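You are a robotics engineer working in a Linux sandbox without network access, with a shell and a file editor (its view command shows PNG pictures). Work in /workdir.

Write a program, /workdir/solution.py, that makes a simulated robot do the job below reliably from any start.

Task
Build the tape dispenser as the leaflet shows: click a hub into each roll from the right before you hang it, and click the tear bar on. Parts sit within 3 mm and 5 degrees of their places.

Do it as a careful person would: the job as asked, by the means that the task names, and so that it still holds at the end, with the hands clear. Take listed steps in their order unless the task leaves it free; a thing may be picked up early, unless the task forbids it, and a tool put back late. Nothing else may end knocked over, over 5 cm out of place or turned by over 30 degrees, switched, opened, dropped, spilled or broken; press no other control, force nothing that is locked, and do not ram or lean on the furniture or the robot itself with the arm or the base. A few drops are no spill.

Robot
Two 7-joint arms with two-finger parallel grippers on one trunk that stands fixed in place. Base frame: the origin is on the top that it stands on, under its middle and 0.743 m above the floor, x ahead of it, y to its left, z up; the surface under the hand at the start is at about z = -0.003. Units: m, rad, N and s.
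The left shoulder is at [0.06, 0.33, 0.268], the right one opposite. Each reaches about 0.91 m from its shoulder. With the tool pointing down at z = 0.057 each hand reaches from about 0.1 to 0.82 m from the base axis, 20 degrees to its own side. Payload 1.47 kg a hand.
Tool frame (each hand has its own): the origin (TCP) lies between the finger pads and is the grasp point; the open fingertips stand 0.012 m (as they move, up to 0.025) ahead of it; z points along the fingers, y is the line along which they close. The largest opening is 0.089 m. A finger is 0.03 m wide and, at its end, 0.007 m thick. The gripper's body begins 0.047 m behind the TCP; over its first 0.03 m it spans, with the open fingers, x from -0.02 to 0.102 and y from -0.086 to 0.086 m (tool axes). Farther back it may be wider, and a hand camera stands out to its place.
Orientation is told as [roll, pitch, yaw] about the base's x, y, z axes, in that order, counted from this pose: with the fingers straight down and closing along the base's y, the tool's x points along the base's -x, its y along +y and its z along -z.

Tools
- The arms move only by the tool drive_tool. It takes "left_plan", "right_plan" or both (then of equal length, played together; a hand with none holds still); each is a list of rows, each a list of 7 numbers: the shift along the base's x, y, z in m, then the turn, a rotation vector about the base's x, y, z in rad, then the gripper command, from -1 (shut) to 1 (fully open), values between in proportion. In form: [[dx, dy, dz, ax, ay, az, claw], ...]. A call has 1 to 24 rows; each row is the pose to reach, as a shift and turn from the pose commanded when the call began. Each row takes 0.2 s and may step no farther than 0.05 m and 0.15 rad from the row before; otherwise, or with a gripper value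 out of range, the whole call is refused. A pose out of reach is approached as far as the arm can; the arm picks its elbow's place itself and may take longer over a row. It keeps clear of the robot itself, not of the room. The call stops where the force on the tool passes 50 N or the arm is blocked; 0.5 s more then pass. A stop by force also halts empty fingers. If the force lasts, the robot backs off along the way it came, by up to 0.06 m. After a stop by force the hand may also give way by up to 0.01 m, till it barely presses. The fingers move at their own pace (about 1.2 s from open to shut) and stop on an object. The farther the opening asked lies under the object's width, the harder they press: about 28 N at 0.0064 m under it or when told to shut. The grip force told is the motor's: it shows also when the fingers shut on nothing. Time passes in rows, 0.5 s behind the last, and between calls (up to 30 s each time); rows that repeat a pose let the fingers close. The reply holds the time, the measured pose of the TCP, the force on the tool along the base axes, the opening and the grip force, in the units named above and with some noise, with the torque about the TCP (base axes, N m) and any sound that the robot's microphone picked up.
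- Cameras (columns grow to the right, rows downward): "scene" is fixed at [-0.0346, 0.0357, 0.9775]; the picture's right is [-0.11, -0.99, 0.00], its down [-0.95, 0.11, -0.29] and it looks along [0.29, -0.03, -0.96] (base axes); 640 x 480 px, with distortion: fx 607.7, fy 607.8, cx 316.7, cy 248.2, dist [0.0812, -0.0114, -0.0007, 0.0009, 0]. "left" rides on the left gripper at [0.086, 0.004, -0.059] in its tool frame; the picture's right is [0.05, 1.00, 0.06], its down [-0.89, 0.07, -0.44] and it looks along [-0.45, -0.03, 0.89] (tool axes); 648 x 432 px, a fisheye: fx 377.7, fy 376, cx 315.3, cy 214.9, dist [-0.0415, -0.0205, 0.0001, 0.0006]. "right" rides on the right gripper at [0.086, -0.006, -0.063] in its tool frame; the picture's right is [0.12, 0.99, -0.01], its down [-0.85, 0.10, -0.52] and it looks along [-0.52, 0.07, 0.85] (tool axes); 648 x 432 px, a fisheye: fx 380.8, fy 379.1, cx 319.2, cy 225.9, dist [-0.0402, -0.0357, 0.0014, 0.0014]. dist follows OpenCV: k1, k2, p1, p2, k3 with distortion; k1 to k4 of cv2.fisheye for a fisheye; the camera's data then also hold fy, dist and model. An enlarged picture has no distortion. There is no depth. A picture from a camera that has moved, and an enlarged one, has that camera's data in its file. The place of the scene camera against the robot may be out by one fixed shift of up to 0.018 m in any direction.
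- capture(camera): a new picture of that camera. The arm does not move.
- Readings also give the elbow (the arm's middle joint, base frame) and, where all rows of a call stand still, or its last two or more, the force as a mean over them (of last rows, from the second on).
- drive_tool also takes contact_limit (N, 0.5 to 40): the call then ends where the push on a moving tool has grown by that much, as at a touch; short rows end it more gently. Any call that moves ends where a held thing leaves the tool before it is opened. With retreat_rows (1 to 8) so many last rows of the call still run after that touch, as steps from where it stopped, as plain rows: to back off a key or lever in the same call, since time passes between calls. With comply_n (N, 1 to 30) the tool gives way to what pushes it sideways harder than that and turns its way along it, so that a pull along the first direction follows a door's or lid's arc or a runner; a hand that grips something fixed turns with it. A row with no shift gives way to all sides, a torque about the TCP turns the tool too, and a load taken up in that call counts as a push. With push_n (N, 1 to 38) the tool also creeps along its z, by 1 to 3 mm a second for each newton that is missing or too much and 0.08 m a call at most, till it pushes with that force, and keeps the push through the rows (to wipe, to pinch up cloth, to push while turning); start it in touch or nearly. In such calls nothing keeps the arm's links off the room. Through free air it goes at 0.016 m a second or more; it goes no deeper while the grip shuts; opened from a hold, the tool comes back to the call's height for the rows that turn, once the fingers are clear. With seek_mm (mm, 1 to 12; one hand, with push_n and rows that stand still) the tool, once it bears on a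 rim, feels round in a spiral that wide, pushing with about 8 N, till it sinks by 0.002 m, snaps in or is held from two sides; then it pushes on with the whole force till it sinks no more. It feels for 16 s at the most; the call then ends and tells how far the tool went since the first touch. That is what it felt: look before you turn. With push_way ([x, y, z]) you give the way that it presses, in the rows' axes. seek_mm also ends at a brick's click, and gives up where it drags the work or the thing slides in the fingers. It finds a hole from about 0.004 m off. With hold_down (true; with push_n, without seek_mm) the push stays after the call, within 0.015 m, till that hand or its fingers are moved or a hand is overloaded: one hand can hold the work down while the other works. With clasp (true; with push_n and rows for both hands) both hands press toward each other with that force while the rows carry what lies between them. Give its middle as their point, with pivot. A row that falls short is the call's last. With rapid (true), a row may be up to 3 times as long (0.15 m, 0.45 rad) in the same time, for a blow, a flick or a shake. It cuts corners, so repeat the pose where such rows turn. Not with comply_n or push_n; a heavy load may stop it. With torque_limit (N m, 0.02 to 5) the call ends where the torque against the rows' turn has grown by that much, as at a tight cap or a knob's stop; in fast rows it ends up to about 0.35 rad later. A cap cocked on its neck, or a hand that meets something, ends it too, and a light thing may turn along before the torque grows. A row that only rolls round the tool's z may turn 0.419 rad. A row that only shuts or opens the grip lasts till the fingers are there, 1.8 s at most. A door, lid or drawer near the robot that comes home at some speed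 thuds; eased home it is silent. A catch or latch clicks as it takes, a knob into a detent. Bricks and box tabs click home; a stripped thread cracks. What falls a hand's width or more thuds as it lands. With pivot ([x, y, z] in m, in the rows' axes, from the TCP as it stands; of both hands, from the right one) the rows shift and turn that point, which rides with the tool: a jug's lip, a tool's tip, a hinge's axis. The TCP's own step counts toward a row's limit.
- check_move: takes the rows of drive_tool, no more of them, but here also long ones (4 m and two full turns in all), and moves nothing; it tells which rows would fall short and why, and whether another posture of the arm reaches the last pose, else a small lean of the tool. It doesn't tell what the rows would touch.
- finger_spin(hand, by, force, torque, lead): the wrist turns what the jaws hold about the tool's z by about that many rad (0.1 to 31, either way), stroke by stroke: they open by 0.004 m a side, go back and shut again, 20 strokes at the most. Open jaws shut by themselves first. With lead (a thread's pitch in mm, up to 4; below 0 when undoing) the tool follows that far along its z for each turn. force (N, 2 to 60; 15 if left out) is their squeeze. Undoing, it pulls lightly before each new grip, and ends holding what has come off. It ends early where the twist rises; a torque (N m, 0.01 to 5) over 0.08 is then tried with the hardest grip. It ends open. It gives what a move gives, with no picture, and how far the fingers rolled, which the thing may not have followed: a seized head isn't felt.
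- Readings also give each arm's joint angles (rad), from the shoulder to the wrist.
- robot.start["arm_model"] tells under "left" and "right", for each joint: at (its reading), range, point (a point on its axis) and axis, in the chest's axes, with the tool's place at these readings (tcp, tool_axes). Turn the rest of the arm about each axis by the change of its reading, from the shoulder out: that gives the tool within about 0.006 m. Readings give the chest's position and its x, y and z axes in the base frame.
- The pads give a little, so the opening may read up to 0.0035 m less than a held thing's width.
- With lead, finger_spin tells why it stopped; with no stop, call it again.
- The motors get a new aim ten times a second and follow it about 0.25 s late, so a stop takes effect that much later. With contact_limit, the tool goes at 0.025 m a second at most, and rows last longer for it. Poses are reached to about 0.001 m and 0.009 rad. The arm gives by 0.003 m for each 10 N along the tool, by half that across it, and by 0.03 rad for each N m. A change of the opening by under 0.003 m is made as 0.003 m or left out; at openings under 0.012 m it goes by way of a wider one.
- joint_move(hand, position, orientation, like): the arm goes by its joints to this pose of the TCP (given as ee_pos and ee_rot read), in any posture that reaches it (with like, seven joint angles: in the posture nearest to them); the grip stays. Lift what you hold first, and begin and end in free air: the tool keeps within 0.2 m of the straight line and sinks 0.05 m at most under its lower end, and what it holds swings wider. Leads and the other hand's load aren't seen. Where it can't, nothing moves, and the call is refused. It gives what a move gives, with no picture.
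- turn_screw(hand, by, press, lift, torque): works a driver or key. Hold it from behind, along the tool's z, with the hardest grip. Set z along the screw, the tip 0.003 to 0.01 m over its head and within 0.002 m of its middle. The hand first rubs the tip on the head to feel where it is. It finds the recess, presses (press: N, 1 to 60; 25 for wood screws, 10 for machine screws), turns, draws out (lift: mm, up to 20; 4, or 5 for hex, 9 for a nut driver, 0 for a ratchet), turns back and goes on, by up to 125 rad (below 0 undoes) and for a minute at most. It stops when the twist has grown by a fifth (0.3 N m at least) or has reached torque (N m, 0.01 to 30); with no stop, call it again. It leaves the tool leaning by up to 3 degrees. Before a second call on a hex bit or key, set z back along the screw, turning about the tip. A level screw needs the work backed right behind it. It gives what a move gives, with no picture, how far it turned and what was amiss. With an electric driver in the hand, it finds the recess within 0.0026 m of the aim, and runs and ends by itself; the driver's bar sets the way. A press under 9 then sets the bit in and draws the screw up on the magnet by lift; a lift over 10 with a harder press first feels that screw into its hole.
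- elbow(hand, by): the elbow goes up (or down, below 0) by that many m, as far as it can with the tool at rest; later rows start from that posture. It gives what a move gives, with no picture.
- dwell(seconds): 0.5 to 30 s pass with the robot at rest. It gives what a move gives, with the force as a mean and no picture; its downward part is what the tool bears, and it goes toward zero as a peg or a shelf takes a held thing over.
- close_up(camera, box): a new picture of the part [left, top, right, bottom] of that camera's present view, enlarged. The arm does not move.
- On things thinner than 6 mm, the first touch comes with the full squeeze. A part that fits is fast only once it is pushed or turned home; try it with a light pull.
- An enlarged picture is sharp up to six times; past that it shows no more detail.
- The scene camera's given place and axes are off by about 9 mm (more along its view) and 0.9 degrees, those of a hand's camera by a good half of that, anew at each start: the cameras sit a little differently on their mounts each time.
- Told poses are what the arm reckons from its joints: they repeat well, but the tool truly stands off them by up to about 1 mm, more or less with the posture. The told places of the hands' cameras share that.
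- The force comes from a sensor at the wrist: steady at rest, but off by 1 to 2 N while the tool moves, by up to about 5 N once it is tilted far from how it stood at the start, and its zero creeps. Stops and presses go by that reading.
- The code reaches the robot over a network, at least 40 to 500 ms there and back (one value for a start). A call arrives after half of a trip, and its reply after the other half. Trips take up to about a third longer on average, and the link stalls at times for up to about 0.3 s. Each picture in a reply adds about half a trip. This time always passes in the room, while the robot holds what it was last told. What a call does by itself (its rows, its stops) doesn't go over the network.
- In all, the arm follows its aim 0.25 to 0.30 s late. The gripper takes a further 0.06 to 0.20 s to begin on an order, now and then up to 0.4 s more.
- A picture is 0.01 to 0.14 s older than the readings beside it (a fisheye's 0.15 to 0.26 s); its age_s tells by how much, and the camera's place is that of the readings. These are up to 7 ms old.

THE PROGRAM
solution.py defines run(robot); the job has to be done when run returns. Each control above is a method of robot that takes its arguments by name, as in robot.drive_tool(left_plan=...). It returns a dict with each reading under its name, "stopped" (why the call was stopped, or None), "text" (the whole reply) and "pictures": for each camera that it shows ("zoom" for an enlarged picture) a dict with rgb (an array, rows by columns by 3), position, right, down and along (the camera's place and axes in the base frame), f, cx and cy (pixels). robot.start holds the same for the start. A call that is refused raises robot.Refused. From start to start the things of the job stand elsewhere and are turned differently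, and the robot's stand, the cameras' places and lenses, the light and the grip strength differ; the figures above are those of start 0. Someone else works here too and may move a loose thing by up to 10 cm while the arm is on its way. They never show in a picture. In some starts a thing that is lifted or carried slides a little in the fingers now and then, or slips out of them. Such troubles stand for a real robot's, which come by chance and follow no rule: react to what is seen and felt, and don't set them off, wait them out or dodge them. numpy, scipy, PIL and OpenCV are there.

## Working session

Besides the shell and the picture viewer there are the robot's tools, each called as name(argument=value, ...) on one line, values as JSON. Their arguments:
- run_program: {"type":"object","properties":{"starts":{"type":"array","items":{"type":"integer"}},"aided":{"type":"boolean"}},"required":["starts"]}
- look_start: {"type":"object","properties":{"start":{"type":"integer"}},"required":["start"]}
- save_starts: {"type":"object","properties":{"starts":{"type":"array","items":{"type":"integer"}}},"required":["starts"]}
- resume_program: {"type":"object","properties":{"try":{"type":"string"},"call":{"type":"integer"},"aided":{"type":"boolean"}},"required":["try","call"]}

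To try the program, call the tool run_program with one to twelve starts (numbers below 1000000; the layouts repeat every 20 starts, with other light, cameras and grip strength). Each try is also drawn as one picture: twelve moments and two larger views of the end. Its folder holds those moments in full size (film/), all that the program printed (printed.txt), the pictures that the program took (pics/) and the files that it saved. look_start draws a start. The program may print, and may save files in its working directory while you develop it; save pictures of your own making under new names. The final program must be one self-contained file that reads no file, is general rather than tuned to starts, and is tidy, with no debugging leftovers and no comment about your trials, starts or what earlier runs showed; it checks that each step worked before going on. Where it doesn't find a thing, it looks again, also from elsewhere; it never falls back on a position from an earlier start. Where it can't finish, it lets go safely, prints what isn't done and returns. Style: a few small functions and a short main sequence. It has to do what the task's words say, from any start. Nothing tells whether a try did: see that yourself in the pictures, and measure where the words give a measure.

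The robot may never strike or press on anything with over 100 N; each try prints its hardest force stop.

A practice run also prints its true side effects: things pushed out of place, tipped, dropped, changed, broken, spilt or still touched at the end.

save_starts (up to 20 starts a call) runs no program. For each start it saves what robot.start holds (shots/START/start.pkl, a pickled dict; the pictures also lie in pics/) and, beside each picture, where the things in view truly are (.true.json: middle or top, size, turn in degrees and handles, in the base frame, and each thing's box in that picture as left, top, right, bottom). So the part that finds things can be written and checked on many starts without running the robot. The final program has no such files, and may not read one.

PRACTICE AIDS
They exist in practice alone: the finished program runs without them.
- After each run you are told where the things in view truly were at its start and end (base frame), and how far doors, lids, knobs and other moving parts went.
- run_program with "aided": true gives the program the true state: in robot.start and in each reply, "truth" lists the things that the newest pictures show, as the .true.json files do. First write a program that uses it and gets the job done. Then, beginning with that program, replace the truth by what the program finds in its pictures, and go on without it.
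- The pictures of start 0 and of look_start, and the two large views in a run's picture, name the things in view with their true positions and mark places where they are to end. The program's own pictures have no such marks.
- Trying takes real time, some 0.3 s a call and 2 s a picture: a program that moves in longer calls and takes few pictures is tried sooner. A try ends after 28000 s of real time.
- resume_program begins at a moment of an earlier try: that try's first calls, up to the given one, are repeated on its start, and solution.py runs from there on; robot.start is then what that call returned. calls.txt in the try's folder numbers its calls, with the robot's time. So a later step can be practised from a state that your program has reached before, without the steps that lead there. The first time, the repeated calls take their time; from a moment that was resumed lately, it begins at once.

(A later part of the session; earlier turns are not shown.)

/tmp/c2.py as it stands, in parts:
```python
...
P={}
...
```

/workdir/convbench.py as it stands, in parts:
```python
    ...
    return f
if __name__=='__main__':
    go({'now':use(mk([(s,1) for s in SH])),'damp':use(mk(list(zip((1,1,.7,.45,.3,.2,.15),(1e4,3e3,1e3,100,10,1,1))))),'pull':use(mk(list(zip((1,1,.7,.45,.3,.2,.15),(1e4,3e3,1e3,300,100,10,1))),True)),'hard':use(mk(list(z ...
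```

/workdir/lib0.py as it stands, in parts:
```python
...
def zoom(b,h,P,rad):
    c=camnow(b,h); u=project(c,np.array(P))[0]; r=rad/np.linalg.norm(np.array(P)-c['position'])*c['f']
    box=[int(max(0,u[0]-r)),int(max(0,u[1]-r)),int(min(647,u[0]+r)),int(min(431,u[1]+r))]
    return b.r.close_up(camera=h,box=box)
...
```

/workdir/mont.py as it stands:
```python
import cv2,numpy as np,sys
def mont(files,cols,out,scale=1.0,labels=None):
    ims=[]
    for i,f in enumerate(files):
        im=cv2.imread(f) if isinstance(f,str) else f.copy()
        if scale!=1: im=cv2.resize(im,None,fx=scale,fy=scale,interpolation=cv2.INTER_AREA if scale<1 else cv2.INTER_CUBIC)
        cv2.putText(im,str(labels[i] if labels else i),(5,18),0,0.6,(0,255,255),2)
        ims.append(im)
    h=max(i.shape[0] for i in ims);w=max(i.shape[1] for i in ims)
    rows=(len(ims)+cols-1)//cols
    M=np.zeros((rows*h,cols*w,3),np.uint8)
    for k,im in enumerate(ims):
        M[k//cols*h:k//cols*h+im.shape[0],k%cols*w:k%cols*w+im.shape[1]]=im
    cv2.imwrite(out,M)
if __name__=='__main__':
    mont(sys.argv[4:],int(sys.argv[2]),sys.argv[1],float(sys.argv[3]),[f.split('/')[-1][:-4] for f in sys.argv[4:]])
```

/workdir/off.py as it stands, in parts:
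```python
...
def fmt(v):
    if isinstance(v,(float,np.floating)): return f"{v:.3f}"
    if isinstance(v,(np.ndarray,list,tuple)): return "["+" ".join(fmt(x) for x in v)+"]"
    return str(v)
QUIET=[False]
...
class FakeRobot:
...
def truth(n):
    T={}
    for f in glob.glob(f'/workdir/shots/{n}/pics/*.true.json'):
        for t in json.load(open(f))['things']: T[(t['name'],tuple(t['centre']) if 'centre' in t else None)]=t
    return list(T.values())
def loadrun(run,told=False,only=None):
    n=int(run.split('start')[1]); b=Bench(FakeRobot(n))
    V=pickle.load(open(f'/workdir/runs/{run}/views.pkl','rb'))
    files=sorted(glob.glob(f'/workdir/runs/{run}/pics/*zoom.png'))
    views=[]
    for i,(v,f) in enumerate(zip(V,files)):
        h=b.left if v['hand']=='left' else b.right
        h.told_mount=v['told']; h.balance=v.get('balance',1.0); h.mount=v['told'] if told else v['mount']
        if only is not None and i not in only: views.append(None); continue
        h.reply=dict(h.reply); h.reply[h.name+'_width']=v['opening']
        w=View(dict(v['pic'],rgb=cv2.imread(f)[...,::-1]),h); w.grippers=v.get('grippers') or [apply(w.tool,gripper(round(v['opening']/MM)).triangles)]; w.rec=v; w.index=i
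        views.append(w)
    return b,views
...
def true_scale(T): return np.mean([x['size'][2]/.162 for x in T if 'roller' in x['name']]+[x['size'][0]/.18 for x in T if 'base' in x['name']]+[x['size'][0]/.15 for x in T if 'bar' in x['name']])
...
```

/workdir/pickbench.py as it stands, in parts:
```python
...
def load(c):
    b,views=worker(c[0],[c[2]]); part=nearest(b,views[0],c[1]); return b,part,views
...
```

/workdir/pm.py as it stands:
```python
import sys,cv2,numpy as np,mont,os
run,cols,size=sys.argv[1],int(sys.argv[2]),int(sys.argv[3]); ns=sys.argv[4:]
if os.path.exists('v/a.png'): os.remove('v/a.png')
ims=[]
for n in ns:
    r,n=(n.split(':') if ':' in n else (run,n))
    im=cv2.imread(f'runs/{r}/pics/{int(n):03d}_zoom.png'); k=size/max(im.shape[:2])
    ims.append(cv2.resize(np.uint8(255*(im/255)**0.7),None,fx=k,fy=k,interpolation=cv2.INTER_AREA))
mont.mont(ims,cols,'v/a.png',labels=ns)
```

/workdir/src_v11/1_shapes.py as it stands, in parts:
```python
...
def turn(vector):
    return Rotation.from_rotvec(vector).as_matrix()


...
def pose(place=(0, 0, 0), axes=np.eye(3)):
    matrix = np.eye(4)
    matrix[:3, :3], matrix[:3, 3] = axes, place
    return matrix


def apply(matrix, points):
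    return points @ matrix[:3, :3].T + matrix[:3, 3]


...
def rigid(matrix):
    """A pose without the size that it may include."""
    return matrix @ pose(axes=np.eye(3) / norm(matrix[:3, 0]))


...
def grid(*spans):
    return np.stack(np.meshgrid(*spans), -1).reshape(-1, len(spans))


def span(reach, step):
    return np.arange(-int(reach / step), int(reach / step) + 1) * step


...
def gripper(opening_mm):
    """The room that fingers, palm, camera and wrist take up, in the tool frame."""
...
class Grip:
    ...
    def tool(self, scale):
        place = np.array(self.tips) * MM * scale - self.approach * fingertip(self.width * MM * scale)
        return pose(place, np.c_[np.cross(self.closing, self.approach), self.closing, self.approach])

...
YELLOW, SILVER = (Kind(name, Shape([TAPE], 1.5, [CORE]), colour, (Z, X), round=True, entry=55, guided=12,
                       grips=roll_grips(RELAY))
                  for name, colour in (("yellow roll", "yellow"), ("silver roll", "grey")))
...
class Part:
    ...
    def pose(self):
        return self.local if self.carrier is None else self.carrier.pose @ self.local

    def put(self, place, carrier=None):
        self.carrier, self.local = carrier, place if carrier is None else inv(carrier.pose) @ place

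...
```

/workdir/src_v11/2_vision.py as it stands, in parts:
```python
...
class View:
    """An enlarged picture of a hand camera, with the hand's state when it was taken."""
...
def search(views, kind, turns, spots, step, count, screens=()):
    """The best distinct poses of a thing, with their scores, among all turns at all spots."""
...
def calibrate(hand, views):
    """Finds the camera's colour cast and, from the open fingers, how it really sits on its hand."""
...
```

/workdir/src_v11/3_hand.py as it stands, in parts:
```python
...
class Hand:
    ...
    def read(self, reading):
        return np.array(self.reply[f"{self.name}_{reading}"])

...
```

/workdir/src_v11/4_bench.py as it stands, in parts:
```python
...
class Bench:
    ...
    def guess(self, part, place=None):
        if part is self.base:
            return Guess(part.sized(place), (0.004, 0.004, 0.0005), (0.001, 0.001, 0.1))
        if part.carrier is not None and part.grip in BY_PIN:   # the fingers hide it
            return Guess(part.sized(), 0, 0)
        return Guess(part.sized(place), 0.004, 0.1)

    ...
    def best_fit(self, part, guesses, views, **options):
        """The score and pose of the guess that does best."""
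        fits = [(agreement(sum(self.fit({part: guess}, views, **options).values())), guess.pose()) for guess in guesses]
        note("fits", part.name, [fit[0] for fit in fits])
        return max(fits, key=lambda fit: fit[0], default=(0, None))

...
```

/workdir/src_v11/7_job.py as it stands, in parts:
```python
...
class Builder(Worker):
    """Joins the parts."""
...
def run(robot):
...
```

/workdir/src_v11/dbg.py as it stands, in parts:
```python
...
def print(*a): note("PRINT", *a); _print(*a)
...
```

View /workdir/v/a.png

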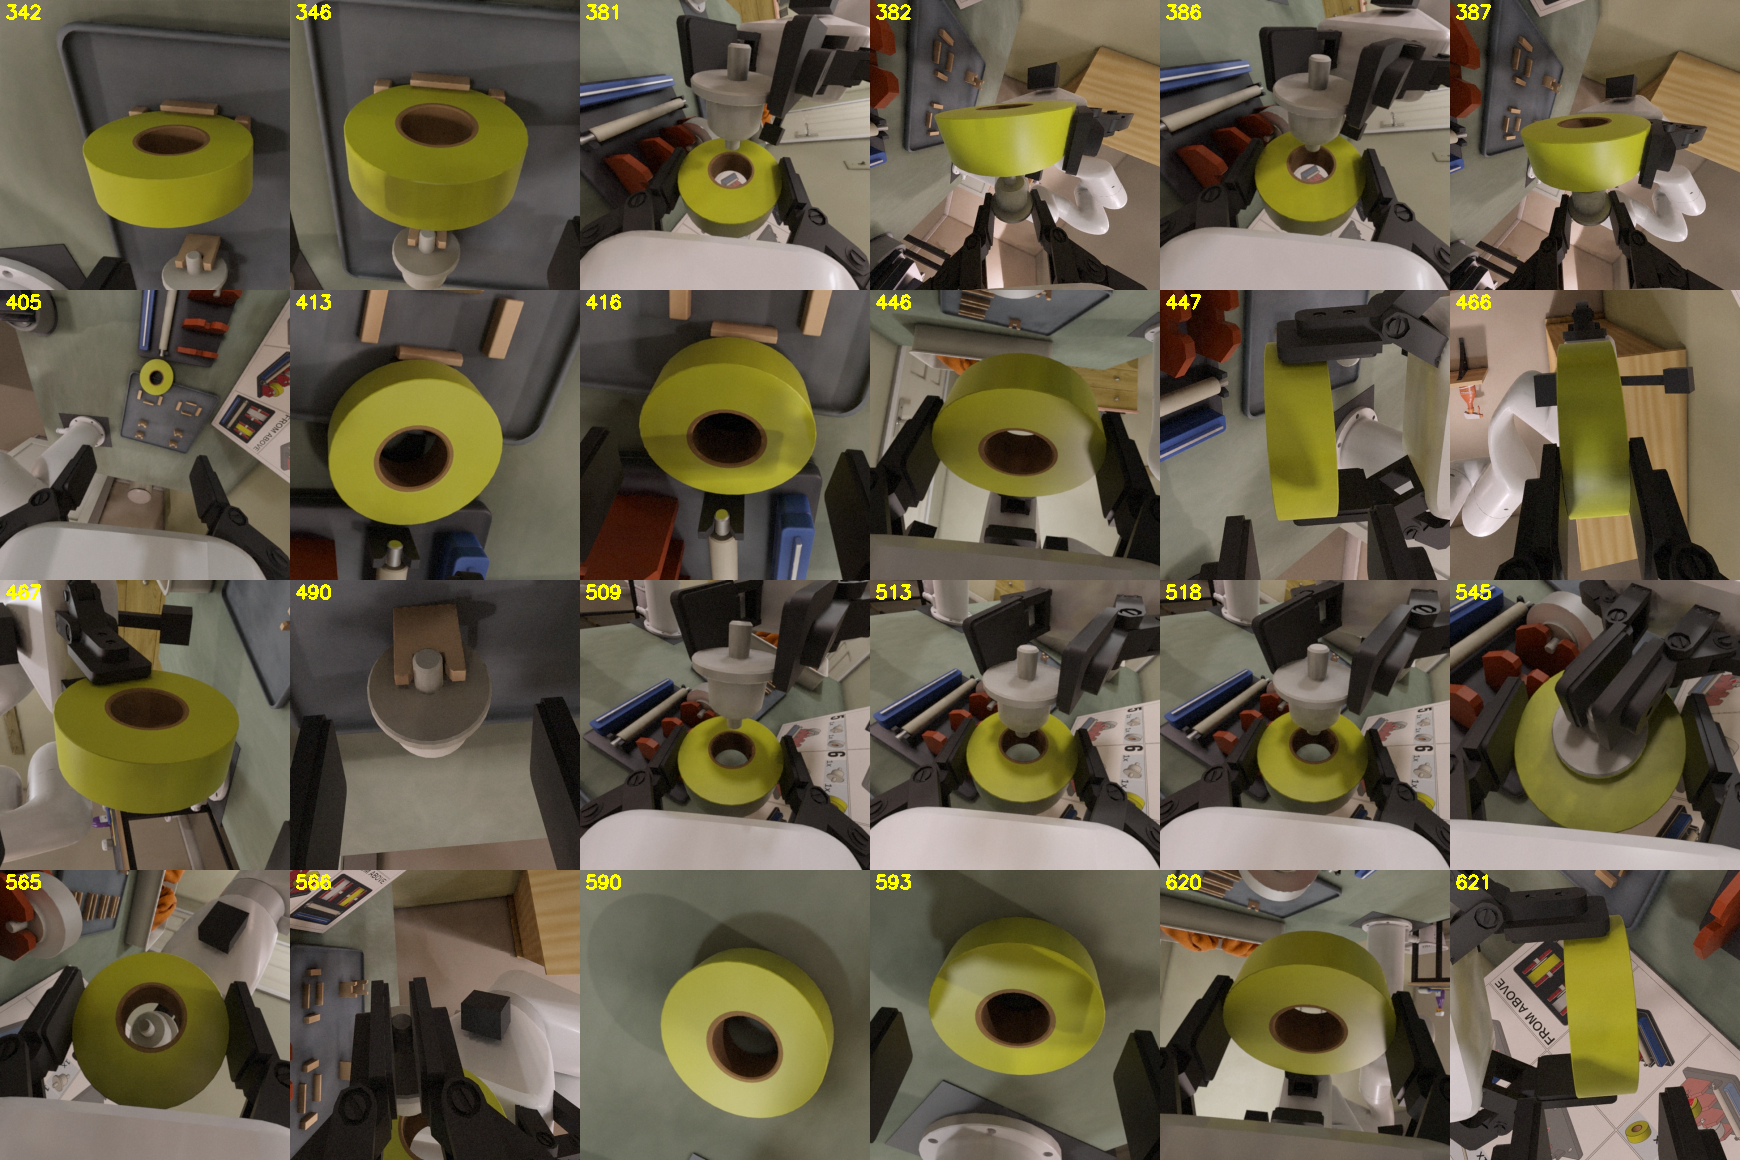

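save_starts(starts=[407,603,607,612,613,618])

```text
shots/407: start.pkl, pics/000_scene.true.json, pics/000_right.true.json, pics/000_left.true.json
shots/603: start.pkl, pics/000_scene.true.json, pics/000_right.true.json, pics/000_left.true.json
shots/607: start.pkl, pics/000_scene.true.json, pics/000_right.true.json, pics/000_left.true.json
shots/612: start.pkl, pics/000_scene.true.json, pics/000_right.true.json, pics/000_left.true.json
shots/613: start.pkl, pics/000_scene.true.json, pics/000_right.true.json, pics/000_left.true.json
shots/618: start.pkl, pics/000_scene.true.json, pics/000_right.true.json, pics/000_left.true.json
```

```bash
cd /workdir && cat runs/051_start613/pics/381_zoom.json; echo; sed -n 140,290p src/2_vision.py; cat src/4_bench.py
```

```text
{"position": [0.2847, -0.1262, 0.2399], "right": [0.2912, 0.3307, 0.8977], "down": [0.8413, -0.5351, -0.0757], "along": [0.4554, 0.7773, -0.4341], "f": 302.5, "cx": 347.6, "cy": 305.4, "age_s": 0.205}
    view: View
    kind: Kind
    camera: Guess
    place: Guess
    offset: np.ndarray    # where it sits on what is placed
    screens: np.ndarray   # triangles that may hide it

    def to_camera(self, extra=None):
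        camera, place = (0, 0) if extra is None else (extra[:6], extra[6:])
        return self.camera.pose(camera) @ self.place.pose(place) @ self.offset

    def equations(self, reach):
        """Linear equations for the changes of the guesses that lay the thing on the edges seen."""
        view, now, count = self.view, self.to_camera(), 6 + len(self.place.change)
        chosen, pixels, normals, rim = outline(view, self.kind.shape, now, self.screens)
        points, plain = self.kind.shape.points[chosen], rim & ~self.kind.shape.trim[chosen]
        if not len(points):
            return np.zeros((0, count)), np.zeros(0), np.zeros(0), 1
        bonus, tolerance = (5 * plain[:, None], 0.5) if reach > 2 * MM else (0, 0.25)
        reach = np.clip(reach * view.focal / norm(now[:3, 3]), 2.5, 30)
        slopes = [((view.pixels(apply(self.to_camera(extra), points)) - pixels) * normals).sum(1) * 1e6
                  for extra in np.eye(count) * 1e-6]
        return np.array(slopes).T, *view.edges_near(pixels, normals, reach, self.kind.colour, bonus), tolerance * reach

    def support(self):
        """How many points of the thing's rim the picture bears out, and how many should show."""
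        view, shape, to_camera = self.view, self.kind.shape, self.to_camera()
        chosen, pixels, normals, rim = outline(view, shape, to_camera, self.screens)
        chosen, pixels, normals = chosen[rim], pixels[rim], normals[rim]
        if not rim.any():
            return 0, 0
        tolerance = max(1.0, 0.8 * MM * view.focal / norm(to_camera[:3, 3]))
        offsets, clarity = view.edges_near(pixels, normals, 2 + 1.5 * tolerance)
        inside = view.cells(pixels - 2.5 * normals)
        coloured = view.mask(self.kind.colour)[inside] | shape.trim[chosen] & view.mask(self.kind.trim)[inside]
        hits = (abs(offsets) < tolerance) * (clarity > 0.15) * (0.3 + 0.7 * coloured)
        return worth(normals) @ hits * len(hits), len(hits)


def refine(sights, reach=4 * MM):
    """Changes the guesses so that the things lie on the pictures' edges; gives each sight's support."""
    guesses = list(dict.fromkeys(guess for sight in sights for guess in (sight.camera, sight.place)))
    stiffness = np.concatenate([guess.spread for guess in guesses]) ** -2
    ends = np.cumsum([len(guess.spread) for guess in guesses])
    slots = dict(zip(guesses, np.split(np.arange(ends[-1]), ends)))
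    for share in (1, 0.7, 0.45, 0.3, 0.2, 0.15):
        equations = [sight.equations(reach * share) for sight in sights]
        step = np.zeros(len(stiffness))
        for _ in range(6):
            matrix = np.diag(stiffness)
            pull = -stiffness * np.concatenate([guess.change for guess in guesses])
            for sight, (slopes, offsets, clarity, tolerance) in zip(sights, equations):
                own = np.r_[slots[sight.camera], slots[sight.place]]
                weighted = slopes.T * clarity / (1 + ((offsets - slopes @ step[own]) / tolerance) ** 2) ** 2
                matrix[np.ix_(own, own)] += weighted @ slopes
                pull[own] += weighted @ offsets
            step = np.linalg.solve(matrix, pull)
        for guess in guesses:
            guess.change += step[slots[guess]]
    return np.array([sight.support() for sight in sights])


def worth(normals):
    """Weights for points of a rim that give a long part's short ends their due."""
    weights = 1 / len(normals) + (normals @ inv(normals.T @ normals + 5 * np.eye(2)) * normals).sum(1)
    return weights / weights.sum()


def agreement(counts):
    borne_out, expected = np.reshape(counts, (-1, 2)).sum(0)
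    return borne_out / (expected + 10)


def search(views, kind, turns, spots, step, count, screens=()):
    """The best distinct poses of a thing, with their scores, among all turns at all spots."""
    maps = [np.where(view.blind(screens), np.float16(-1), view.borders(kind.colour)) for view in views]
    if np.ptp(spots[:, 0]) > 0.1:
        spots = spots[sum(votes(view, distances, spots) for view, distances in zip(views, maps)) > 0]
    tiles = np.floor(spots[:, :2] / 0.15) @ (1, 100)
    found, best = [], []
    for axes, tile in product(turns, np.unique(tiles)):
        places = spots[tiles == tile]
        tally = np.zeros((2, len(places)))
        for view, distances in zip(views, maps):
            if len(places):
                tally += rim_hits(view, distances, kind.shape, axes, places, step)
                alive = tally[0] > 0.3 * tally[1] - 0.12
                places, tally = places[alive], tally[:, alive]
        scores = tally[0] / (tally[1] + 0.5)
        found += [(scores[k], places[k], axes) for k in np.argsort(-scores)[:30]]
    for score, place, axes in sorted(found, key=lambda item: -item[0]):
        if len(best) < count and not any(norm(place - other[:3, 3]) < 3 * step
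                                         and norm(axes - other[:3, :3]) < 0.7 for _, other in best):
            best.append((score, pose(place, axes)))
    return best


def votes(view, distances, spots):
    """For a spot in view: 1 if an edge of the right colour is near, else -2."""
    points = apply(view.from_world, spots)
    away = distances.min(0)[view.cells(view.pixels(points))]
    return (away >= 0) * np.where(away < 0.028 * view.focal / abs(points[:, 2]), 1, -2)


def rim_hits(view, distances, shape, axes, places, step):
    """For each place: the share of the shape's rim that lies on edges, and the share in view."""
    middle, from_world = places.mean(0), view.from_world
    to_camera = from_world @ pose(middle, axes)
    chosen, _, normals, rim = outline(view, shape, to_camera)
    some = np.flatnonzero(rim & ~shape.trim[chosen])
    if not len(some):
        return 0
    some = some[np.searchsorted(np.cumsum(worth(normals[some])), np.linspace(0.01, 0.99, 48))]
    ways = np.rint(np.arctan2(normals[some, 1], normals[some, 0]) * 8 / pi).astype(int) % 16
    x, y, z = (np.float32(apply(to_camera, shape.points[chosen[some]])).T[:, :, None]
               + np.float32(from_world[:3, :3] @ (places - middle).T)[:, None])
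    zoom = np.float32(view.focal) / np.maximum(z, 0.002)
    columns, rows = (np.clip(value * zoom + float(centre + 0.5), 0, int(size - 1)).astype(int)
                     for value, centre, size in zip((x, y), view.centre, view.size))
    away = np.float32(distances[ways[:, None], rows, columns])
    hits = np.maximum(1 - away / np.maximum(4, 2 * step * zoom), 0)
    return np.array([(hits * (away >= 0)).mean(0), (away >= 0).mean(0)])


def calibrate(hand, views):
    """Finds the camera's colour cast and, from the open fingers, how it really sits on its hand."""
    colours = np.vstack([view.image[::4, ::4].reshape(-1, 3) for view in views])
    white = colours[colours.min(1) > np.percentile(colours.min(1), 85)].mean(0)
    hand.balance = white.mean() / white
    merged = copy(views[0])
    merged.image = np.max([view.image for view in views], 0)
    merged.tool, merged.masks, merged.grippers = np.eye(4), {}, [np.zeros((0, 3, 3))]
    shifts = grid(*[span(0.018, 0.0015)] * 3)
    results = []
    for _, trial in search([merged], FINGERTIPS, [np.eye(3)], shifts, 0.0015, 4):
        camera, guess = Guess(inv(hand.mount), 0, 0), Guess(trial, 0.005, 0.01)
        screens = apply(camera.first @ trial, FINGER_ROOTS.triangles)
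        for chosen, reach in (([merged], 4 * MM), (views, 1.5 * MM)):
            counts = refine([Sight(view, FINGERTIPS, camera, guess, pose(), screens) for view in chosen], reach)
        results.append((agreement(counts), guess.pose()))
    score, fingers = max(results, key=lambda result: result[0])
    note("calibrate", hand.name, [r[0] for r in results], fingers[:3, 3] * 1000, rotvec(fingers[:3, :3]) * 1000, hand.balance)
    if score < 0.7:
        raise Setback(f"the {hand.name} camera does not show its fingers")
    hand.mount = inv(fingers @ pose(axes=turn(Y * 0.003))) @ hand.mount


# ---------------------------------------------------------------- knowing where things are

FOUND = 0.58   # share of a part's rim that the pictures must bear out


class Bench:
    """The hands, and where the things on the table were last seen."""

    def __init__(self, robot):
        self.hands = self.left, self.right = Hand(robot, "left"), Hand(robot, "right")
        self.left.mate, self.right.mate = self.right, self.left
        self.base, self.leaflet = Part(BASE), Part(LEAFLET)
        self.parts = [Part(kind) for kind in [PLATE] * len(SLOTS) + [BAR, ROLLER, YELLOW, SILVER, HUB, HUB]]
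        self.room = None   # a frame under the leaflet, behind the base: x to the wall, y to the left

    @property
    def unit(self):
        """The length of a nominal millimetre in this kit."""
        return MM * self.base.scale

    @property
    def table(self):
        return self.room[2, 3]

    def known(self, *but):
        return [part for part in [self.base, self.leaflet, *self.parts]
                if part.local is not None and part not in but]

    def carried_by(self, carrier):
        return [part for part in self.parts if part.carrier is carrier]

    def spare(self, kind):
        return [part for part in self.parts if part.kind is kind and part.carrier is not self.base]

    def on_base(self, part):
        return norm((part.pose - self.base.pose)[:2, 3]) < 0.1

    def nearest(self, part, hands):
        return min(hands, key=lambda hand: norm((hand.pose - part.pose)[:3, 3]))

    def guess(self, part, place=None):
        if part is self.base:
            return Guess(part.sized(place), (0.004, 0.004, 0.0005), (0.001, 0.001, 0.1))
        if part.carrier is not None and part.grip in BY_PIN:   # the fingers hide it
            return Guess(part.sized(), 0, 0)
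        return Guess(part.sized(place), 0.004, 0.1)

    def sights(self, view, camera, guesses):
        """The guessed parts, and all that they carry, in one picture."""
        members = {rider: part for part in guesses for rider in self.carried_by(part)}
        members.update({part: part for part in guesses})
        sights = {}
        for member, part in members.items():
            others = [thing.skin() for thing in self.known(member)]
            offset = pose() if member is part else inv(part.sized()) @ member.sized()
            sights[member] = Sight(view, member.kind, camera, guesses[part], offset,
                                   apply(camera.first, np.vstack(view.grippers + others)))
        return sights

    def fit(self, guesses, views, slack=0, reach=4 * MM):
        """Refines guesses for parts; gives the support for each, and for what it carries, in each picture.
        The last picture's camera keeps its place but for the slack, so the fit holds for that arm."""
        sights = []
        for view in views:
            doubt = slack if view is views[-1] else MM
            members = self.sights(view, Guess(view.from_world, doubt, 2 * doubt), guesses)
            sights += members.values()
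        return dict(zip(members, refine(sights, reach).reshape(len(views), -1, 2).transpose(1, 0, 2)))

    def align(self, view):
        """Corrects the pose from which a picture was taken by where it shows the base."""
        def score(camera):
            return agreement(refine([*self.sights(view, camera, {self.base: Guess(self.base.sized(), 0, 0)}).values()]))

        cameras = [Guess(pose(axes=turn(0.006 * way)) @ view.from_world, 0.0003, 0.005) for way in (0 * X, *AROUND)]
        view.tool = inv(view.hand.mount @ max(cameras, key=score).pose())

    def best_fit(self, part, guesses, views, **options):
        """The score and pose of the guess that does best."""
        fits = [(agreement(sum(self.fit({part: guess}, views, **options).values())), guess.pose()) for guess in guesses]
        note("fits", part.name, [fit[0] for fit in fits])
        return max(fits, key=lambda fit: fit[0], default=(0, None))

    def confirm(self, part, views, rivals=()):
        """Whether the last picture shows the part about where it was, or at a rival pose.
        If so, its pose is brought up to date."""
        best, score, place = 0, 0, None
        for count, trial in enumerate([part.pose, *rivals, *[pose(0.005 * way) @ part.pose for way in AROUND]]):
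            if count <= len(rivals) or score < 1.25 * FOUND:
                guess = self.guess(part, trial)
                counts = sum(self.fit({part: guess}, views, reach=5 * MM).values())
                note("confirm", part.name, [agreement(c) for c in counts], counts[:, 1], guess.change * 1000)
                last = agreement(counts[-1] if counts[-1, 1] > 60 else counts)
                merit = last + agreement(counts) - 0.04 * excess(abs(guess.change[2]) / MM, 4)
                if merit > best + 0.05:
                    best, score, place = merit, last, guess.pose()
        if score > 0.9 * FOUND:
            part.update(place)
        return score > 0.9 * FOUND

    def scrutinise(self, part, views, rivals=()):
        """Confirms a part, and which way round it lies, in wide pictures and an enlarged one."""
        hand = self.nearest(part, [view.hand for view in views])
        return self.confirm(part, views + [hand.portrait(part)], [*rivals, part.turned_round()])

    def compare(self, parts, views):
        """Fits parts all at once, which tells how they stand to each other though the cameras are off."""
        guesses = {part: self.guess(part) for part in parts}
        counts = self.fit(guesses, views, 0.5 * MM, 3 * MM)
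        note("compare", *[[[agreement(c) for c in counts[p]], counts[p][:, 1], (g.change * 1000).round(1)] for p, g in guesses.items()])
        for part, guess in guesses.items():
            part.update(guess.pose())
        return counts

    def spots(self, middle, reach, step, height):
        """Places on the table round a middle, in front of the leaflet."""
        spots = grid(span(reach[0], step) + middle[0], span(reach[1], step) + middle[1], [height])
        local = apply(inv(self.leaflet.pose), spots)
        return spots[(local[:, 2] > 0) | (abs(local[:, 0]) > 0.21)]

    def vacant(self, place, kind, *but):
        """Whether a part can be here: over the table, before the leaflet and apart from the other parts."""
        corners = apply(self.base.sized(place), kind.shape.corners)
        x, _, z = apply(inv(self.leaflet.pose), corners).T
        return (corners[:, 2].min() > self.table - 0.004 and not any((abs(x) < 0.21) & (z < -0.002))
                and all(norm((place - part.pose)[:3, 3]) > (0.025 if kind.round and part.kind.round else 0.012)
                        for part in self.known(self.base, *but)))

    def candidates(self, kind, views, spots):
        """Likely poses of a part, the best first: in its cradle, or lying on the table, a tray or the base."""
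        floor = np.where(abs(apply(inv(self.base.sized()), spots)).max(1, keepdims=True) < 0.09, BASE_HEIGHT, 4)
        known = [part.skin() + 0.002 * way for part in self.known(self.base, self.leaflet) for way in AROUND]
        found = []
        for up, level in [(up, floor) for up in kind.ups] + [(Z, cradle) for cradle in kind.cradles]:
            rest = turn(swing(up, Z)) * self.base.scale
            height = level * self.unit - (kind.shape.corners @ rest[2]).min()
            circle = 0.01 if kind.round and up[0] == 1 else pi if kind.reversible and up[2] == 1 else 2 * pi
            turns = [turn(Z * yaw) @ rest for yaw in np.arange(0, circle, 0.0055 / kind.shape.radius)]
            found += search(views, kind, turns, spots + height * Z, 0.0035, 14, known)
        return [rigid(trial) for _, trial in sorted(found, key=lambda item: -item[0])]

    def find(self, kind, views, middle, reach):
        """Searches round a middle for the missing parts of a kind."""
        missing = [part for part in self.spare(kind) if part.pose is None]
        if not missing:
            return
        trials = self.candidates(kind, views, self.spots(middle, reach, 0.0035, self.table))
        for _ in range(len(missing) + 2):
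            part, trials = missing[-1], [trial for trial in trials if self.vacant(trial, kind)]
            score, place = self.best_fit(part, [self.guess(part, trial) for trial in trials[:8]], views)
            if score < 0.65 * FOUND:
                break
            rivals = [trial for trial in trials if norm((trial - place)[:3, 3]) < 0.02]
            trials = [trial for trial in trials if norm((trial - place)[:3, 3]) > 0.01]
            part.put(rigid(place))
            if not (self.scrutinise(part, views, rivals[:4]) and self.vacant(part.pose, kind, part)):
                part.put(None)
                continue
            note("found", part.name, part.pose[:3, 3], part.pose[2, :3])
            missing.pop()
            if not missing:
                break

    def find_large(self, part, views, turns, spots, step, angle, size=()):
        """Searches for the base or the leaflet; gives its pose, which includes its size."""
        trials = [trial for _, trial in search(views, part.kind, turns, spots, step, 6)]
        trials += [pose(way * step / 2) @ trial for trial in trials[:2] for way in grid(SIDES, SIDES, SIDES)]
        guesses = [Guess(trial, 0.006, angle, size) for trial in trials]
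        score, place = self.best_fit(part, guesses, views, reach=1.5 * step)
        if score < FOUND * (1.25 if part is self.leaflet else 0.9):
            raise Setback(f"the {part.name} is not to be seen")
        return place

    def find_leaflet(self, views):
        turns = [turn(Z * (yaw - pi / 2)) @ turn(X * pi / 3) for yaw in span(0.8, 0.04)]
        spots = grid(span(0.17, 0.008) + 0.57, span(0.35, 0.008), [0.127])
        self.leaflet.put(self.find_large(self.leaflet, views, turns, spots, 0.008, (0.005, 0.005, 0.03)))

    def find_base(self, views, yaws, scales, size=()):
        turns = [turn(Z * yaw) * scale for yaw in yaws for scale in scales]
        spots = self.spots((0.3, 0), (0.22, 0.3), 0.006, 0.015)
        return self.find_large(self.base, views, turns, spots, 0.006, (0.001, 0.001, 0.05), size)

    def measure_kit(self, views, first):
        """Takes the kit's size, the table's height and the room's frame from the base."""
        guess = Guess(first, 0.005, (0.001, 0.001, 0.05), 0.02)
        score, place = self.best_fit(self.base, [guess], views, reach=6 * MM)
        if score < FOUND:
            raise Setback("the base cannot be measured")
        for part in [self.base, *self.parts]:
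            part.scale = norm(place[:3, 0])
        self.base.put(rigid(place))
        room = pose(self.leaflet.pose[:3, 3], turn(swing(Y, self.leaflet.pose[:3, 0] * (-1, -1, 0))))
        self.room = room @ pose(apply(inv(room) @ place, -BASE_HEIGHT * MM * Z) * (0, 1, 1))

    def read_leaflet(self, views):
        """The rolls' kinds from left to right, as the leaflet's view from above shows them."""
        patch = grid(span(0.012, 0.002), span(0.016, 0.002) - 0.065, [0])
        left, right = (sum((view.mask("yellow") & ~view.blind())[view.cells(view.pixels(
            apply(view.from_world @ self.leaflet.pose, patch + X * x)))].mean() for view in views)
            for x in (0.128, 0.172))
        note("leaflet", left, right)
        if max(left, right) < 0.4 + 3 * min(left, right):
            raise Setback("the leaflet cannot be read")
        return (YELLOW, SILVER) if left > right else (SILVER, YELLOW)
```

```bash
cd /workdir && cat > inhand.py <<'E'
from off import *
import re
from multiprocessing import Pool
QUIET[0]=True
def job(run):
    n=int(run.split('start')[1]); r=FakeRobot(n); r.start=pickle.load(open(f'shots/{n}/start.pkl','rb'))
    b=Builder(r); T=[t for f in glob.glob(f'shots/{n}/pics/*.true.json') for t in json.load(open(f))['things']]; sc=true_scale(T)
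    ns=sorted(int(re.findall(r'(\d+)_zoom',f)[0]) for f in glob.glob(f'runs/{run}/pics/*zoom.png'))
    def pic(k): return dict(json.load(open(f'runs/{run}/pics/{k:03d}_zoom.json')),rgb=cv2.imread(f'runs/{run}/pics/{k:03d}_zoom.png')[...,::-1])
    hs=sorted(b.hands,key=lambda h:h.side*h.pose[1,3])
    for h,ks in zip(hs,(ns[:3],ns[3:6])): calibrate(h,[View(pic(k),h) for k in ks])
    out=[run]
    for k in ns[58:100]:
        if k+1 not in ns and k-1 not in ns: continue
        best=(0,)
        for h in b.hands:
            for kind in (YELLOW,SILVER):
                v=View(pic(k),h); v.grippers=[apply(v.tool,gripper(round(80*sc)).triangles)]
                p=Part(kind); p.scale=sc; p.put(v.tool)
                turns=[(v.tool@pose(axes=turn(Y*a)*sc))[:3,:3] for a in span(0.9,0.06)]
                spots=apply(v.tool,grid(span(0.02,0.002),[0],span(0.024,0.002)+0.008))
                tr=[rigid(t) for s,t in search([v],kind,turns,spots,0.002,2) if s>0.3]
                if not tr: continue
                s,pl=b.best_fit(p,[b.guess(p,t) for t in tr],[v])
                if s>best[0]: l=rigid(inv(v.tool)@pl); best=(s,h.name,kind.name,l[:3,3]*1000,l[2,0])
        if best[0]>0.6: out.append(f'  {k} '+' '.join(fmt(x) for x in best))
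    return '\n'.join(out)
if __name__=='__main__':
    with Pool(4) as P:
        for o in P.imap(job,sys.argv[1:]): print(o,flush=True)
E
nproc; time python3 inhand.py 047_start407 051_start607 051_start612 051_start613 051_start618 051_start603
```

```text
2
047_start407
  301 0.778 left silver roll [-3.863 0.039 3.670] -0.010
  305 0.769 left silver roll [-3.476 -0.016 3.527] -0.019
  397 0.863 left yellow roll [0.462 -0.203 30.874] 0.010
  402 0.866 left yellow roll [0.499 -0.237 30.875] 0.010
051_start607
  371 0.613 left silver roll [-3.067 -0.096 4.946] -0.209
  467 0.853 left yellow roll [-0.458 -0.071 3.692] -0.005
  471 0.854 left yellow roll [-0.446 -0.076 3.707] -0.006
  506 0.788 left yellow roll [-0.613 0.033 3.599] -0.002
051_start612
  204 0.623 left silver roll [14.533 -0.241 0.750] 0.638
  302 0.761 left silver roll [-2.061 -0.108 1.065] -0.007
  386 0.878 left yellow roll [6.261 -0.199 25.225] 0.110
051_start613
  289 0.805 left silver roll [1.982 -0.165 6.472] -0.001
  386 0.710 right yellow roll [-6.909 -0.044 4.831] -0.028
051_start618
  285 0.802 left silver roll [-1.242 -0.126 3.827] -0.006
  289 0.830 left silver roll [-1.279 -0.121 3.828] -0.006
  345 0.602 left silver roll [5.581 -0.071 3.919] -0.002
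  434 0.809 right yellow roll [-7.237 0.020 4.153] -0.001
051_start603
  280 0.764 left silver roll [-2.391 -0.063 7.957] -0.014
  284 0.777 left silver roll [-2.308 -0.114 7.926] -0.012
  333 0.621 left silver roll [19.319 0.974 -11.861] -0.729
  425 0.864 left yellow roll [-3.068 -0.145 8.790] -0.212
  429 0.850 left yellow roll [-3.135 -0.153 8.806] -0.214
  434 0.852 left yellow roll [-3.167 -0.175 8.828] -0.215
real	0m50.482s
user	1m35.070s
sys	0m3.380s
```

```bash
cd /workdir && W=170 ./lg.sh 048_start447 "STEP hub of the yellow" 0 24; echo; grep -H "^hold .* roll" runs/0[34]*/log.txt | awk -F'[][]' '{split($6,a," "); if (a[3]>8.5 && a[3]<34) print $1, "|", $6}' | cut -c1-120 | awk -F: '{if($1!=p)print; p=$1}' | head -50; grep -n "def fingertip" -A4 src/1_shapes.py
```

```text
STEP hub of the yellow roll
chose 1.56 left [0.236 -0.207 0.048] [-0.004 0 0] -1.66
  #346 l 666.8 [290.3 220.4 216.8] [-0.042 -0.436 -1.58] F [-0.7, 0.1, 0.1] w 88.8 
chose 3.55 right [0.39 -0.43 0.376] [0.415 0.145 -0] 1.63
  #347 r 670.8 [342.2 -254.9 286.2] [-0.187 -0.131 2.85] F [0.1, -0.1, -0.2] w 88.8 
  #348 r 674.2 [389.4 -429.7 376.1] [0.129 -0.415 1.6] F [-0.2, -0.2, 0.1] w 88.8 
  #349 l 677.8 [294.9 -211.9 143.6] [0 -0.003 -1.66] F [-0.4, 0.2, 0.0] w 88.8 
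  #350 elbow left [0.169 0.179 0.5]
  #351 l 679.9 [295 -212 143.8] [0 -0.005 -1.66] F [-0.2, 0.0, 0.2] w 88.8 
  view 88 left
confirm yellow roll [0.917] [311] [0.148 1.47 -0.689 -3.34 -43.2 4.22]
  #353 l 681.3 [235 -206.7 143.8] [0.002 -0.005 -1.66] F [-0.4, 0.1, 0.2] w 88.8 
  #354 l 683.4 [235.5 -205.4 109.9] [0 -0.004 -1.65] F [-0.5, 0.1, 0.3] w 88.8 {'contact_limit': 12}
  view 89 left
confirm yellow roll [0.925 0.913] [311 310] [-0.123 0.273 -0.066 -5.18 -33.7 -1.3]
  #356 l 684.8 [235.4 -204.9 102] [0 -0.004 -1.66] F [-0.4, 0.1, 0.4] w 88.8 {'contact_limit': 8}
  #357 l 686 [235.7 -205.1 101.4] [0.003 -0.009 -1.66] F [-0.5, 0.2, 0.2] w 88.8 {'contact_limit': 8}
  #358 l 689.5 [235.3 -205.7 47] [-0.002 -0.003 -1.66] F [-0.6, 0.2, 0.2] w 88.8 {'contact_limit': 6}
  #359 l 691.1 [235.3 -205.7 47.3] [-0.002 -0.003 -1.65] F [-0.6, 0.2, 0.6] w 82 
  #360 l 693.1 [235.7 -205.7 72.8] [0 -0.005 -1.66] F [-0.6, 1.3, 2.8] w 76.4 
chose 1.09 right [0.23 -0.34 0.043] [0.027 0.348 -0] 1.48
  #361 r 695.2 [389.5 -429.9 376.2] [0.129 -0.415 1.6] F [-0.1, -0.2, 0.2] w 54 
chose 1.8 left [0.34 0.15 0.216] [-0.323 0.172 0] -1.64
  #362 l 699.3 [339.5 150.6 216.6] [-0.159 -0.328 -1.61] F [-0.5, 0.3, -1.0] w 74 
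  #363 l 700.3 [339.5 149.9 216.2] [-0.159 -0.328 -1.61] F [-0.4, 0.2, -1.0] w 74 

runs/031_start32/log.txt:hold guide roller 0.846 0.838  | 0.054 0.334 13.2
runs/031_start34/log.txt:hold guide roller 0.861 0.866  | -0.154 0.32 14.6
runs/031_start35/log.txt:hold guide roller 0.808 0.831  | 0.113 0.545 11.5
runs/031_start38/log.txt:hold guide roller 0.876 0.871  | 0.003 -0.303 11.4
runs/031_start41/log.txt:hold guide roller 0.867 0.785  | -0.033 -0.119 11.2
runs/031_start69/log.txt:hold guide roller 0.816 0.816  | 2.93 -0.448 19.9
runs/032_start28/log.txt:hold guide roller 0.618 0.816  | -0.838 0.453 12.3
runs/032_start31/log.txt:hold guide roller 0.812 0.753  | -0.159 0.433 10
runs/032_start33/log.txt:hold guide roller 0.53 0.749  | 0.125 0.092 16.8
runs/032_start39/log.txt:hold guide roller 0.782 0.782  | -0.279 0.217 10.7
runs/032_start44/log.txt:hold guide roller 0.742 0.771  | -0.161 -0.467 12.4
runs/033_start100/log.txt:hold guide roller 0.757 0.745  | -2 0.279 14.9
runs/033_start102/log.txt:hold guide roller 0.785 0.615  | -0.474 0.377 11
runs/033_start105/log.txt:hold guide roller 0.727 0.738  | 0.475 -0.008 11.3
runs/033_start107/log.txt:hold guide roller 0.82 0.848  | 0.184 0.246 11.3
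runs/033_start110/log.txt:hold guide roller 0.717 0.717  | -0.418 -0.6 10.9
runs/033_start117/log.txt:hold guide roller 0.731 0.732  | 0.515 -0.257 11.5
runs/034_start101/log.txt:hold guide roller 0.823 0.854  | 0.562 0.058 10.3
runs/034_start106/log.txt:hold guide roller 0.829 0.829  | 2.72 0.347 19.7
runs/034_start109/log.txt:hold guide roller 0.89 0.89  | 2.93 -0.071 18.4
runs/034_start112/log.txt:hold guide roller 0.894 0.877  | -0.558 0.064 12.6
runs/034_start116/log.txt:hold guide roller 0.818 0.74  | 0.101 -0.232 17.7
runs/035_start123/log.txt:hold guide roller 0.695 0.7  | -0.542 0.203 12.4
runs/035_start124/log.txt:hold guide roller 0.792 0.796  | -0.612 -0.759 12
runs/035_start127/log.txt:hold guide roller 0.77 0.77  | 0.24 -0.147 10.8
runs/035_start128/log.txt:hold guide roller 0.763 0.801  | 0.51 -0.314 10.3
runs/035_start129/log.txt:hold guide roller 0.879 0.879  | 2.75 -0.056 19.2
runs/035_start132/log.txt:hold guide roller 0.854 0.854  | 0.174 0.288 13.3
runs/035_start136/log.txt:hold guide roller 0.82 0.774  | -0.358 0.289 12.6
runs/035_start139/log.txt:hold guide roller 0.708 0.82  | -0.218 -0.302 10.3
runs/041_start139/log.txt:hold guide roller 0.737 0.758  | -0.53 -0.52 10.3
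runs/041_start200/log.txt:hold guide roller 0.837 0.837  | -2.89 -0.289 15.2
runs/041_start201/log.txt:hold guide roller 0.785 0.82  | -0.122 -0.437 10.8
runs/041_start202/log.txt:hold guide roller 0.841 0.792  | -0.762 0.212 11.6
runs/041_start205/log.txt:hold guide roller 0.784 0.796  | 0.628 -0.001 12
runs/041_start206/log.txt:hold guide roller 0.812 0.812  | 1.8 0.171 18.6
runs/041_start209/log.txt:hold guide roller 0.385 0.747  | 1.66 -0.245 20.1
runs/041_start210/log.txt:hold guide roller 0.8 0.798  | 0.871 0.299 14.3
runs/041_start213/log.txt:hold guide roller 0.768 0.768  | -0.456 -0.911 10.3
runs/041_start214/log.txt:hold guide roller 0.79 0.79  | -0.391 0.112 14.2
runs/043_start206/log.txt:hold guide roller 0.74 0.748  | -0.324 -0.095 18.3
runs/044_start206/log.txt:hold guide roller 0.729 0.788  | 0.444 0.197 18.2
runs/045_start200/log.txt:hold guide roller 0.845 0.868  | -2.3 -0.24 15.9
runs/045_start209/log.txt:hold guide roller 0.83 0.843  | 2.64 0.068 15.6
runs/045_start300/log.txt:hold guide roller 0.847 0.862  | -2.78 -0.042 14.8
runs/045_start302/log.txt:hold guide roller 0.819 0.838  | -0.014 0.082 11
runs/045_start308/log.txt:hold guide roller 0.761 0.769  | 1.55 -0.205 9.94
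runs/045_start312/log.txt:hold guide roller 0.893 0.897  | 0.905 -0.075 10.8
runs/045_start315/log.txt:hold guide roller 0.8 0.8  | 1.06 -0.079 11.5
runs/045_start319/log.txt:hold guide roller 0.747 0.777  | 0.588 0.453 10.2
180:def fingertip(opening):
181-    """How far the fingertips stand ahead of the TCP; they swing on 55 mm links."""
182-    return np.sqrt(0.0547 ** 2 - (opening / 2 - 0.0095) ** 2) - 0.030
183-
184-
```

```bash
cd /workdir && python3 - <<'E'
import glob,re
pat=re.compile(r'\s+#(\d+) ([lr]) ([\d.]+) \[([^\]]*)\] \[([^\]]*)\] F \[([^\]]*)\] w ([\d.]+)(.*)')
n=0;rows=[]
for f in sorted(glob.glob('runs/0[345]*/log.txt')):
    L=open(f).read().splitlines(); last=None; C=[]
    for l in L:
        if l.startswith('confirm '): last=l.split('[')[0][8:].strip()
        m=pat.match(l)
        if m: C.append((int(m[1]),m[2],float(m[3]),[float(x) for x in m[4].split()],m[5],m[6],float(m[7]),m[8],last))
    for a,b,c,d in zip(C,C[1:],C[2:],C[3:]):
        if "'contact_limit': 6" in a[7] and b[6]<a[6]-1 and 20<c[3][2]-b[3][2]<30:
            n+=1
            if abs(c[6]-b[6])>0.9 or c[2]-b[2]>1.95 and 'll' in a[8][-2:]: print(f[5:-8],a[8],a[1],'#',c[0],'w',a[6],b[6],c[6],'dt %.1f'%(c[2]-b[2]),'F',b[5],'|',c[5], c[3])
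print(n)
E
grep -H -E "^hold (yellow|silver) roll" runs/0[34]*/log.txt | awk -F'[][]' '{split($6,a," "); if (a[3]>8.5 && a[3]<33) print $1, "|", $6}' | cut -c1-120 | awk -F: '{if($1!=p)print; p=$1}' | head -30
```

```text
041_start201 yellow roll r # 232 w 35.2 25.6 0.0 dt 1.3 F 0.0, -0.3, 0.0 | -0.3, -0.4, -0.3 [232.0, -323.6, 111.7]
045_start209 yellow roll l # 339 w 34.0 24.4 24.4 dt 2.0 F -0.6, -0.2, -0.4 | -0.8, -0.1, -1.4 [139.0, -79.7, 109.1]
045_start308 yellow roll l # 302 w 88.8 86.1 86.1 dt 2.1 F 0.7, -0.3, 0.6 | 0.7, -0.5, -1.5 [247.3, -230.8, 74.3]
045_start312 silver roll l # 270 w 88.8 84.7 84.7 dt 2.0 F 0.7, 0.1, -0.5 | 1.0, -0.3, -1.9 [447.3, -198.6, 74.1]
045_start312 yellow roll l # 356 w 88.8 84.7 84.7 dt 2.0 F 0.3, -0.3, -0.5 | 0.9, -0.4, -1.9 [326.3, -224.1, 73.7]
045_start315 yellow roll r # 310 w 33.2 23.1 23.1 dt 2.1 F -0.1, 0.1, 0.2 | -0.6, -0.5, -1.1 [225.6, -235.3, 104.0]
045_start319 yellow roll l # 351 w 88.7 82.8 82.8 dt 2.0 F -0.5, 0.2, 1.3 | -0.3, 0.1, -0.4 [252.5, -219.7, 69.6]
048_start447 yellow roll l # 360 w 88.8 82.0 76.4 dt 2.0 F -0.6, 0.2, 0.6 | -0.6, 1.3, 2.8 [235.7, -205.7, 72.8]
755
runs/031_start69/log.txt:hold silver roll 0.791 0.794  | -0.124 0.636 8.79
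runs/033_start105/log.txt:hold silver roll 0.946 0.948  | 0.047 0.063 10.1
runs/033_start110/log.txt:hold yellow roll 0.97 0.97  | -0.804 -0.242 9.42
runs/034_start109/log.txt:hold silver roll 0.922 0.915  | -0.303 -0.354 9.38
runs/035_start129/log.txt:hold silver roll 0.705 0.873  | -3.21 -0.037 9.29
```

```bash
cd /workdir && python3 pm.py 051_start613 5 340 644 645 659 662 663 667 671 672 678 681; tail -62 runs/051_start613/calls.txt | tr '\n' ';'
```

```text
582 1093.6 s drive_tool;583 1097.0 s drive_tool;584 1098.0 s elbow;585 1101.3 s drive_tool;586 1102.5 s drive_tool;587 1105.9 s drive_tool;588 1108.5 s drive_tool;589 1109.7 s elbow;590 1110.8 s drive_tool;591 1112.4 s drive_tool;592 1112.5 s close_up;593 1112.5 s close_up;594 1115.0 s drive_tool;595 1116.2 s drive_tool;596 1119.5 s drive_tool;597 1121.3 s drive_tool;598 1122.9 s drive_tool;599 1124.4 s drive_tool;600 1126.0 s drive_tool;601 1130.4 s drive_tool;602 1131.7 s drive_tool;603 1135.2 s drive_tool;604 1136.2 s elbow;605 1137.3 s elbow;606 1138.7 s drive_tool;607 1138.7 s close_up;608 1142.0 s drive_tool;609 1144.2 s drive_tool;610 1144.2 s close_up;611 1147.5 s close_up;612 1149.5 s drive_tool;613 1151.8 s drive_tool;614 1154.1 s drive_tool;615 1154.2 s close_up;616 1157.5 s drive_tool;617 1160.2 s drive_tool;618 1160.3 s close_up;619 1163.6 s close_up;620 1165.9 s drive_tool;621 1167.0 s drive_tool;622 1168.2 s drive_tool;623 1169.4 s drive_tool;624 1171.4 s drive_tool;625 1171.5 s close_up;626 1173.9 s drive_tool;627 1174.0 s close_up;628 1177.2 s close_up;629 1179.2 s drive_tool;630 1180.4 s drive_tool;631 1181.6 s drive_tool;632 1182.8 s drive_tool;633 1187.5 s drive_tool;634 1190.8 s drive_tool;635 1191.9 s elbow;636 1194.5 s drive_tool;637 1195.6 s elbow;638 1201.0 s drive_tool;639 1204.0 s drive_tool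;640 1205.3 s drive_tool;641 1206.9 s drive_tool;642 1207.8 s drive_tool;643 1211.4 s drive_tool;
```

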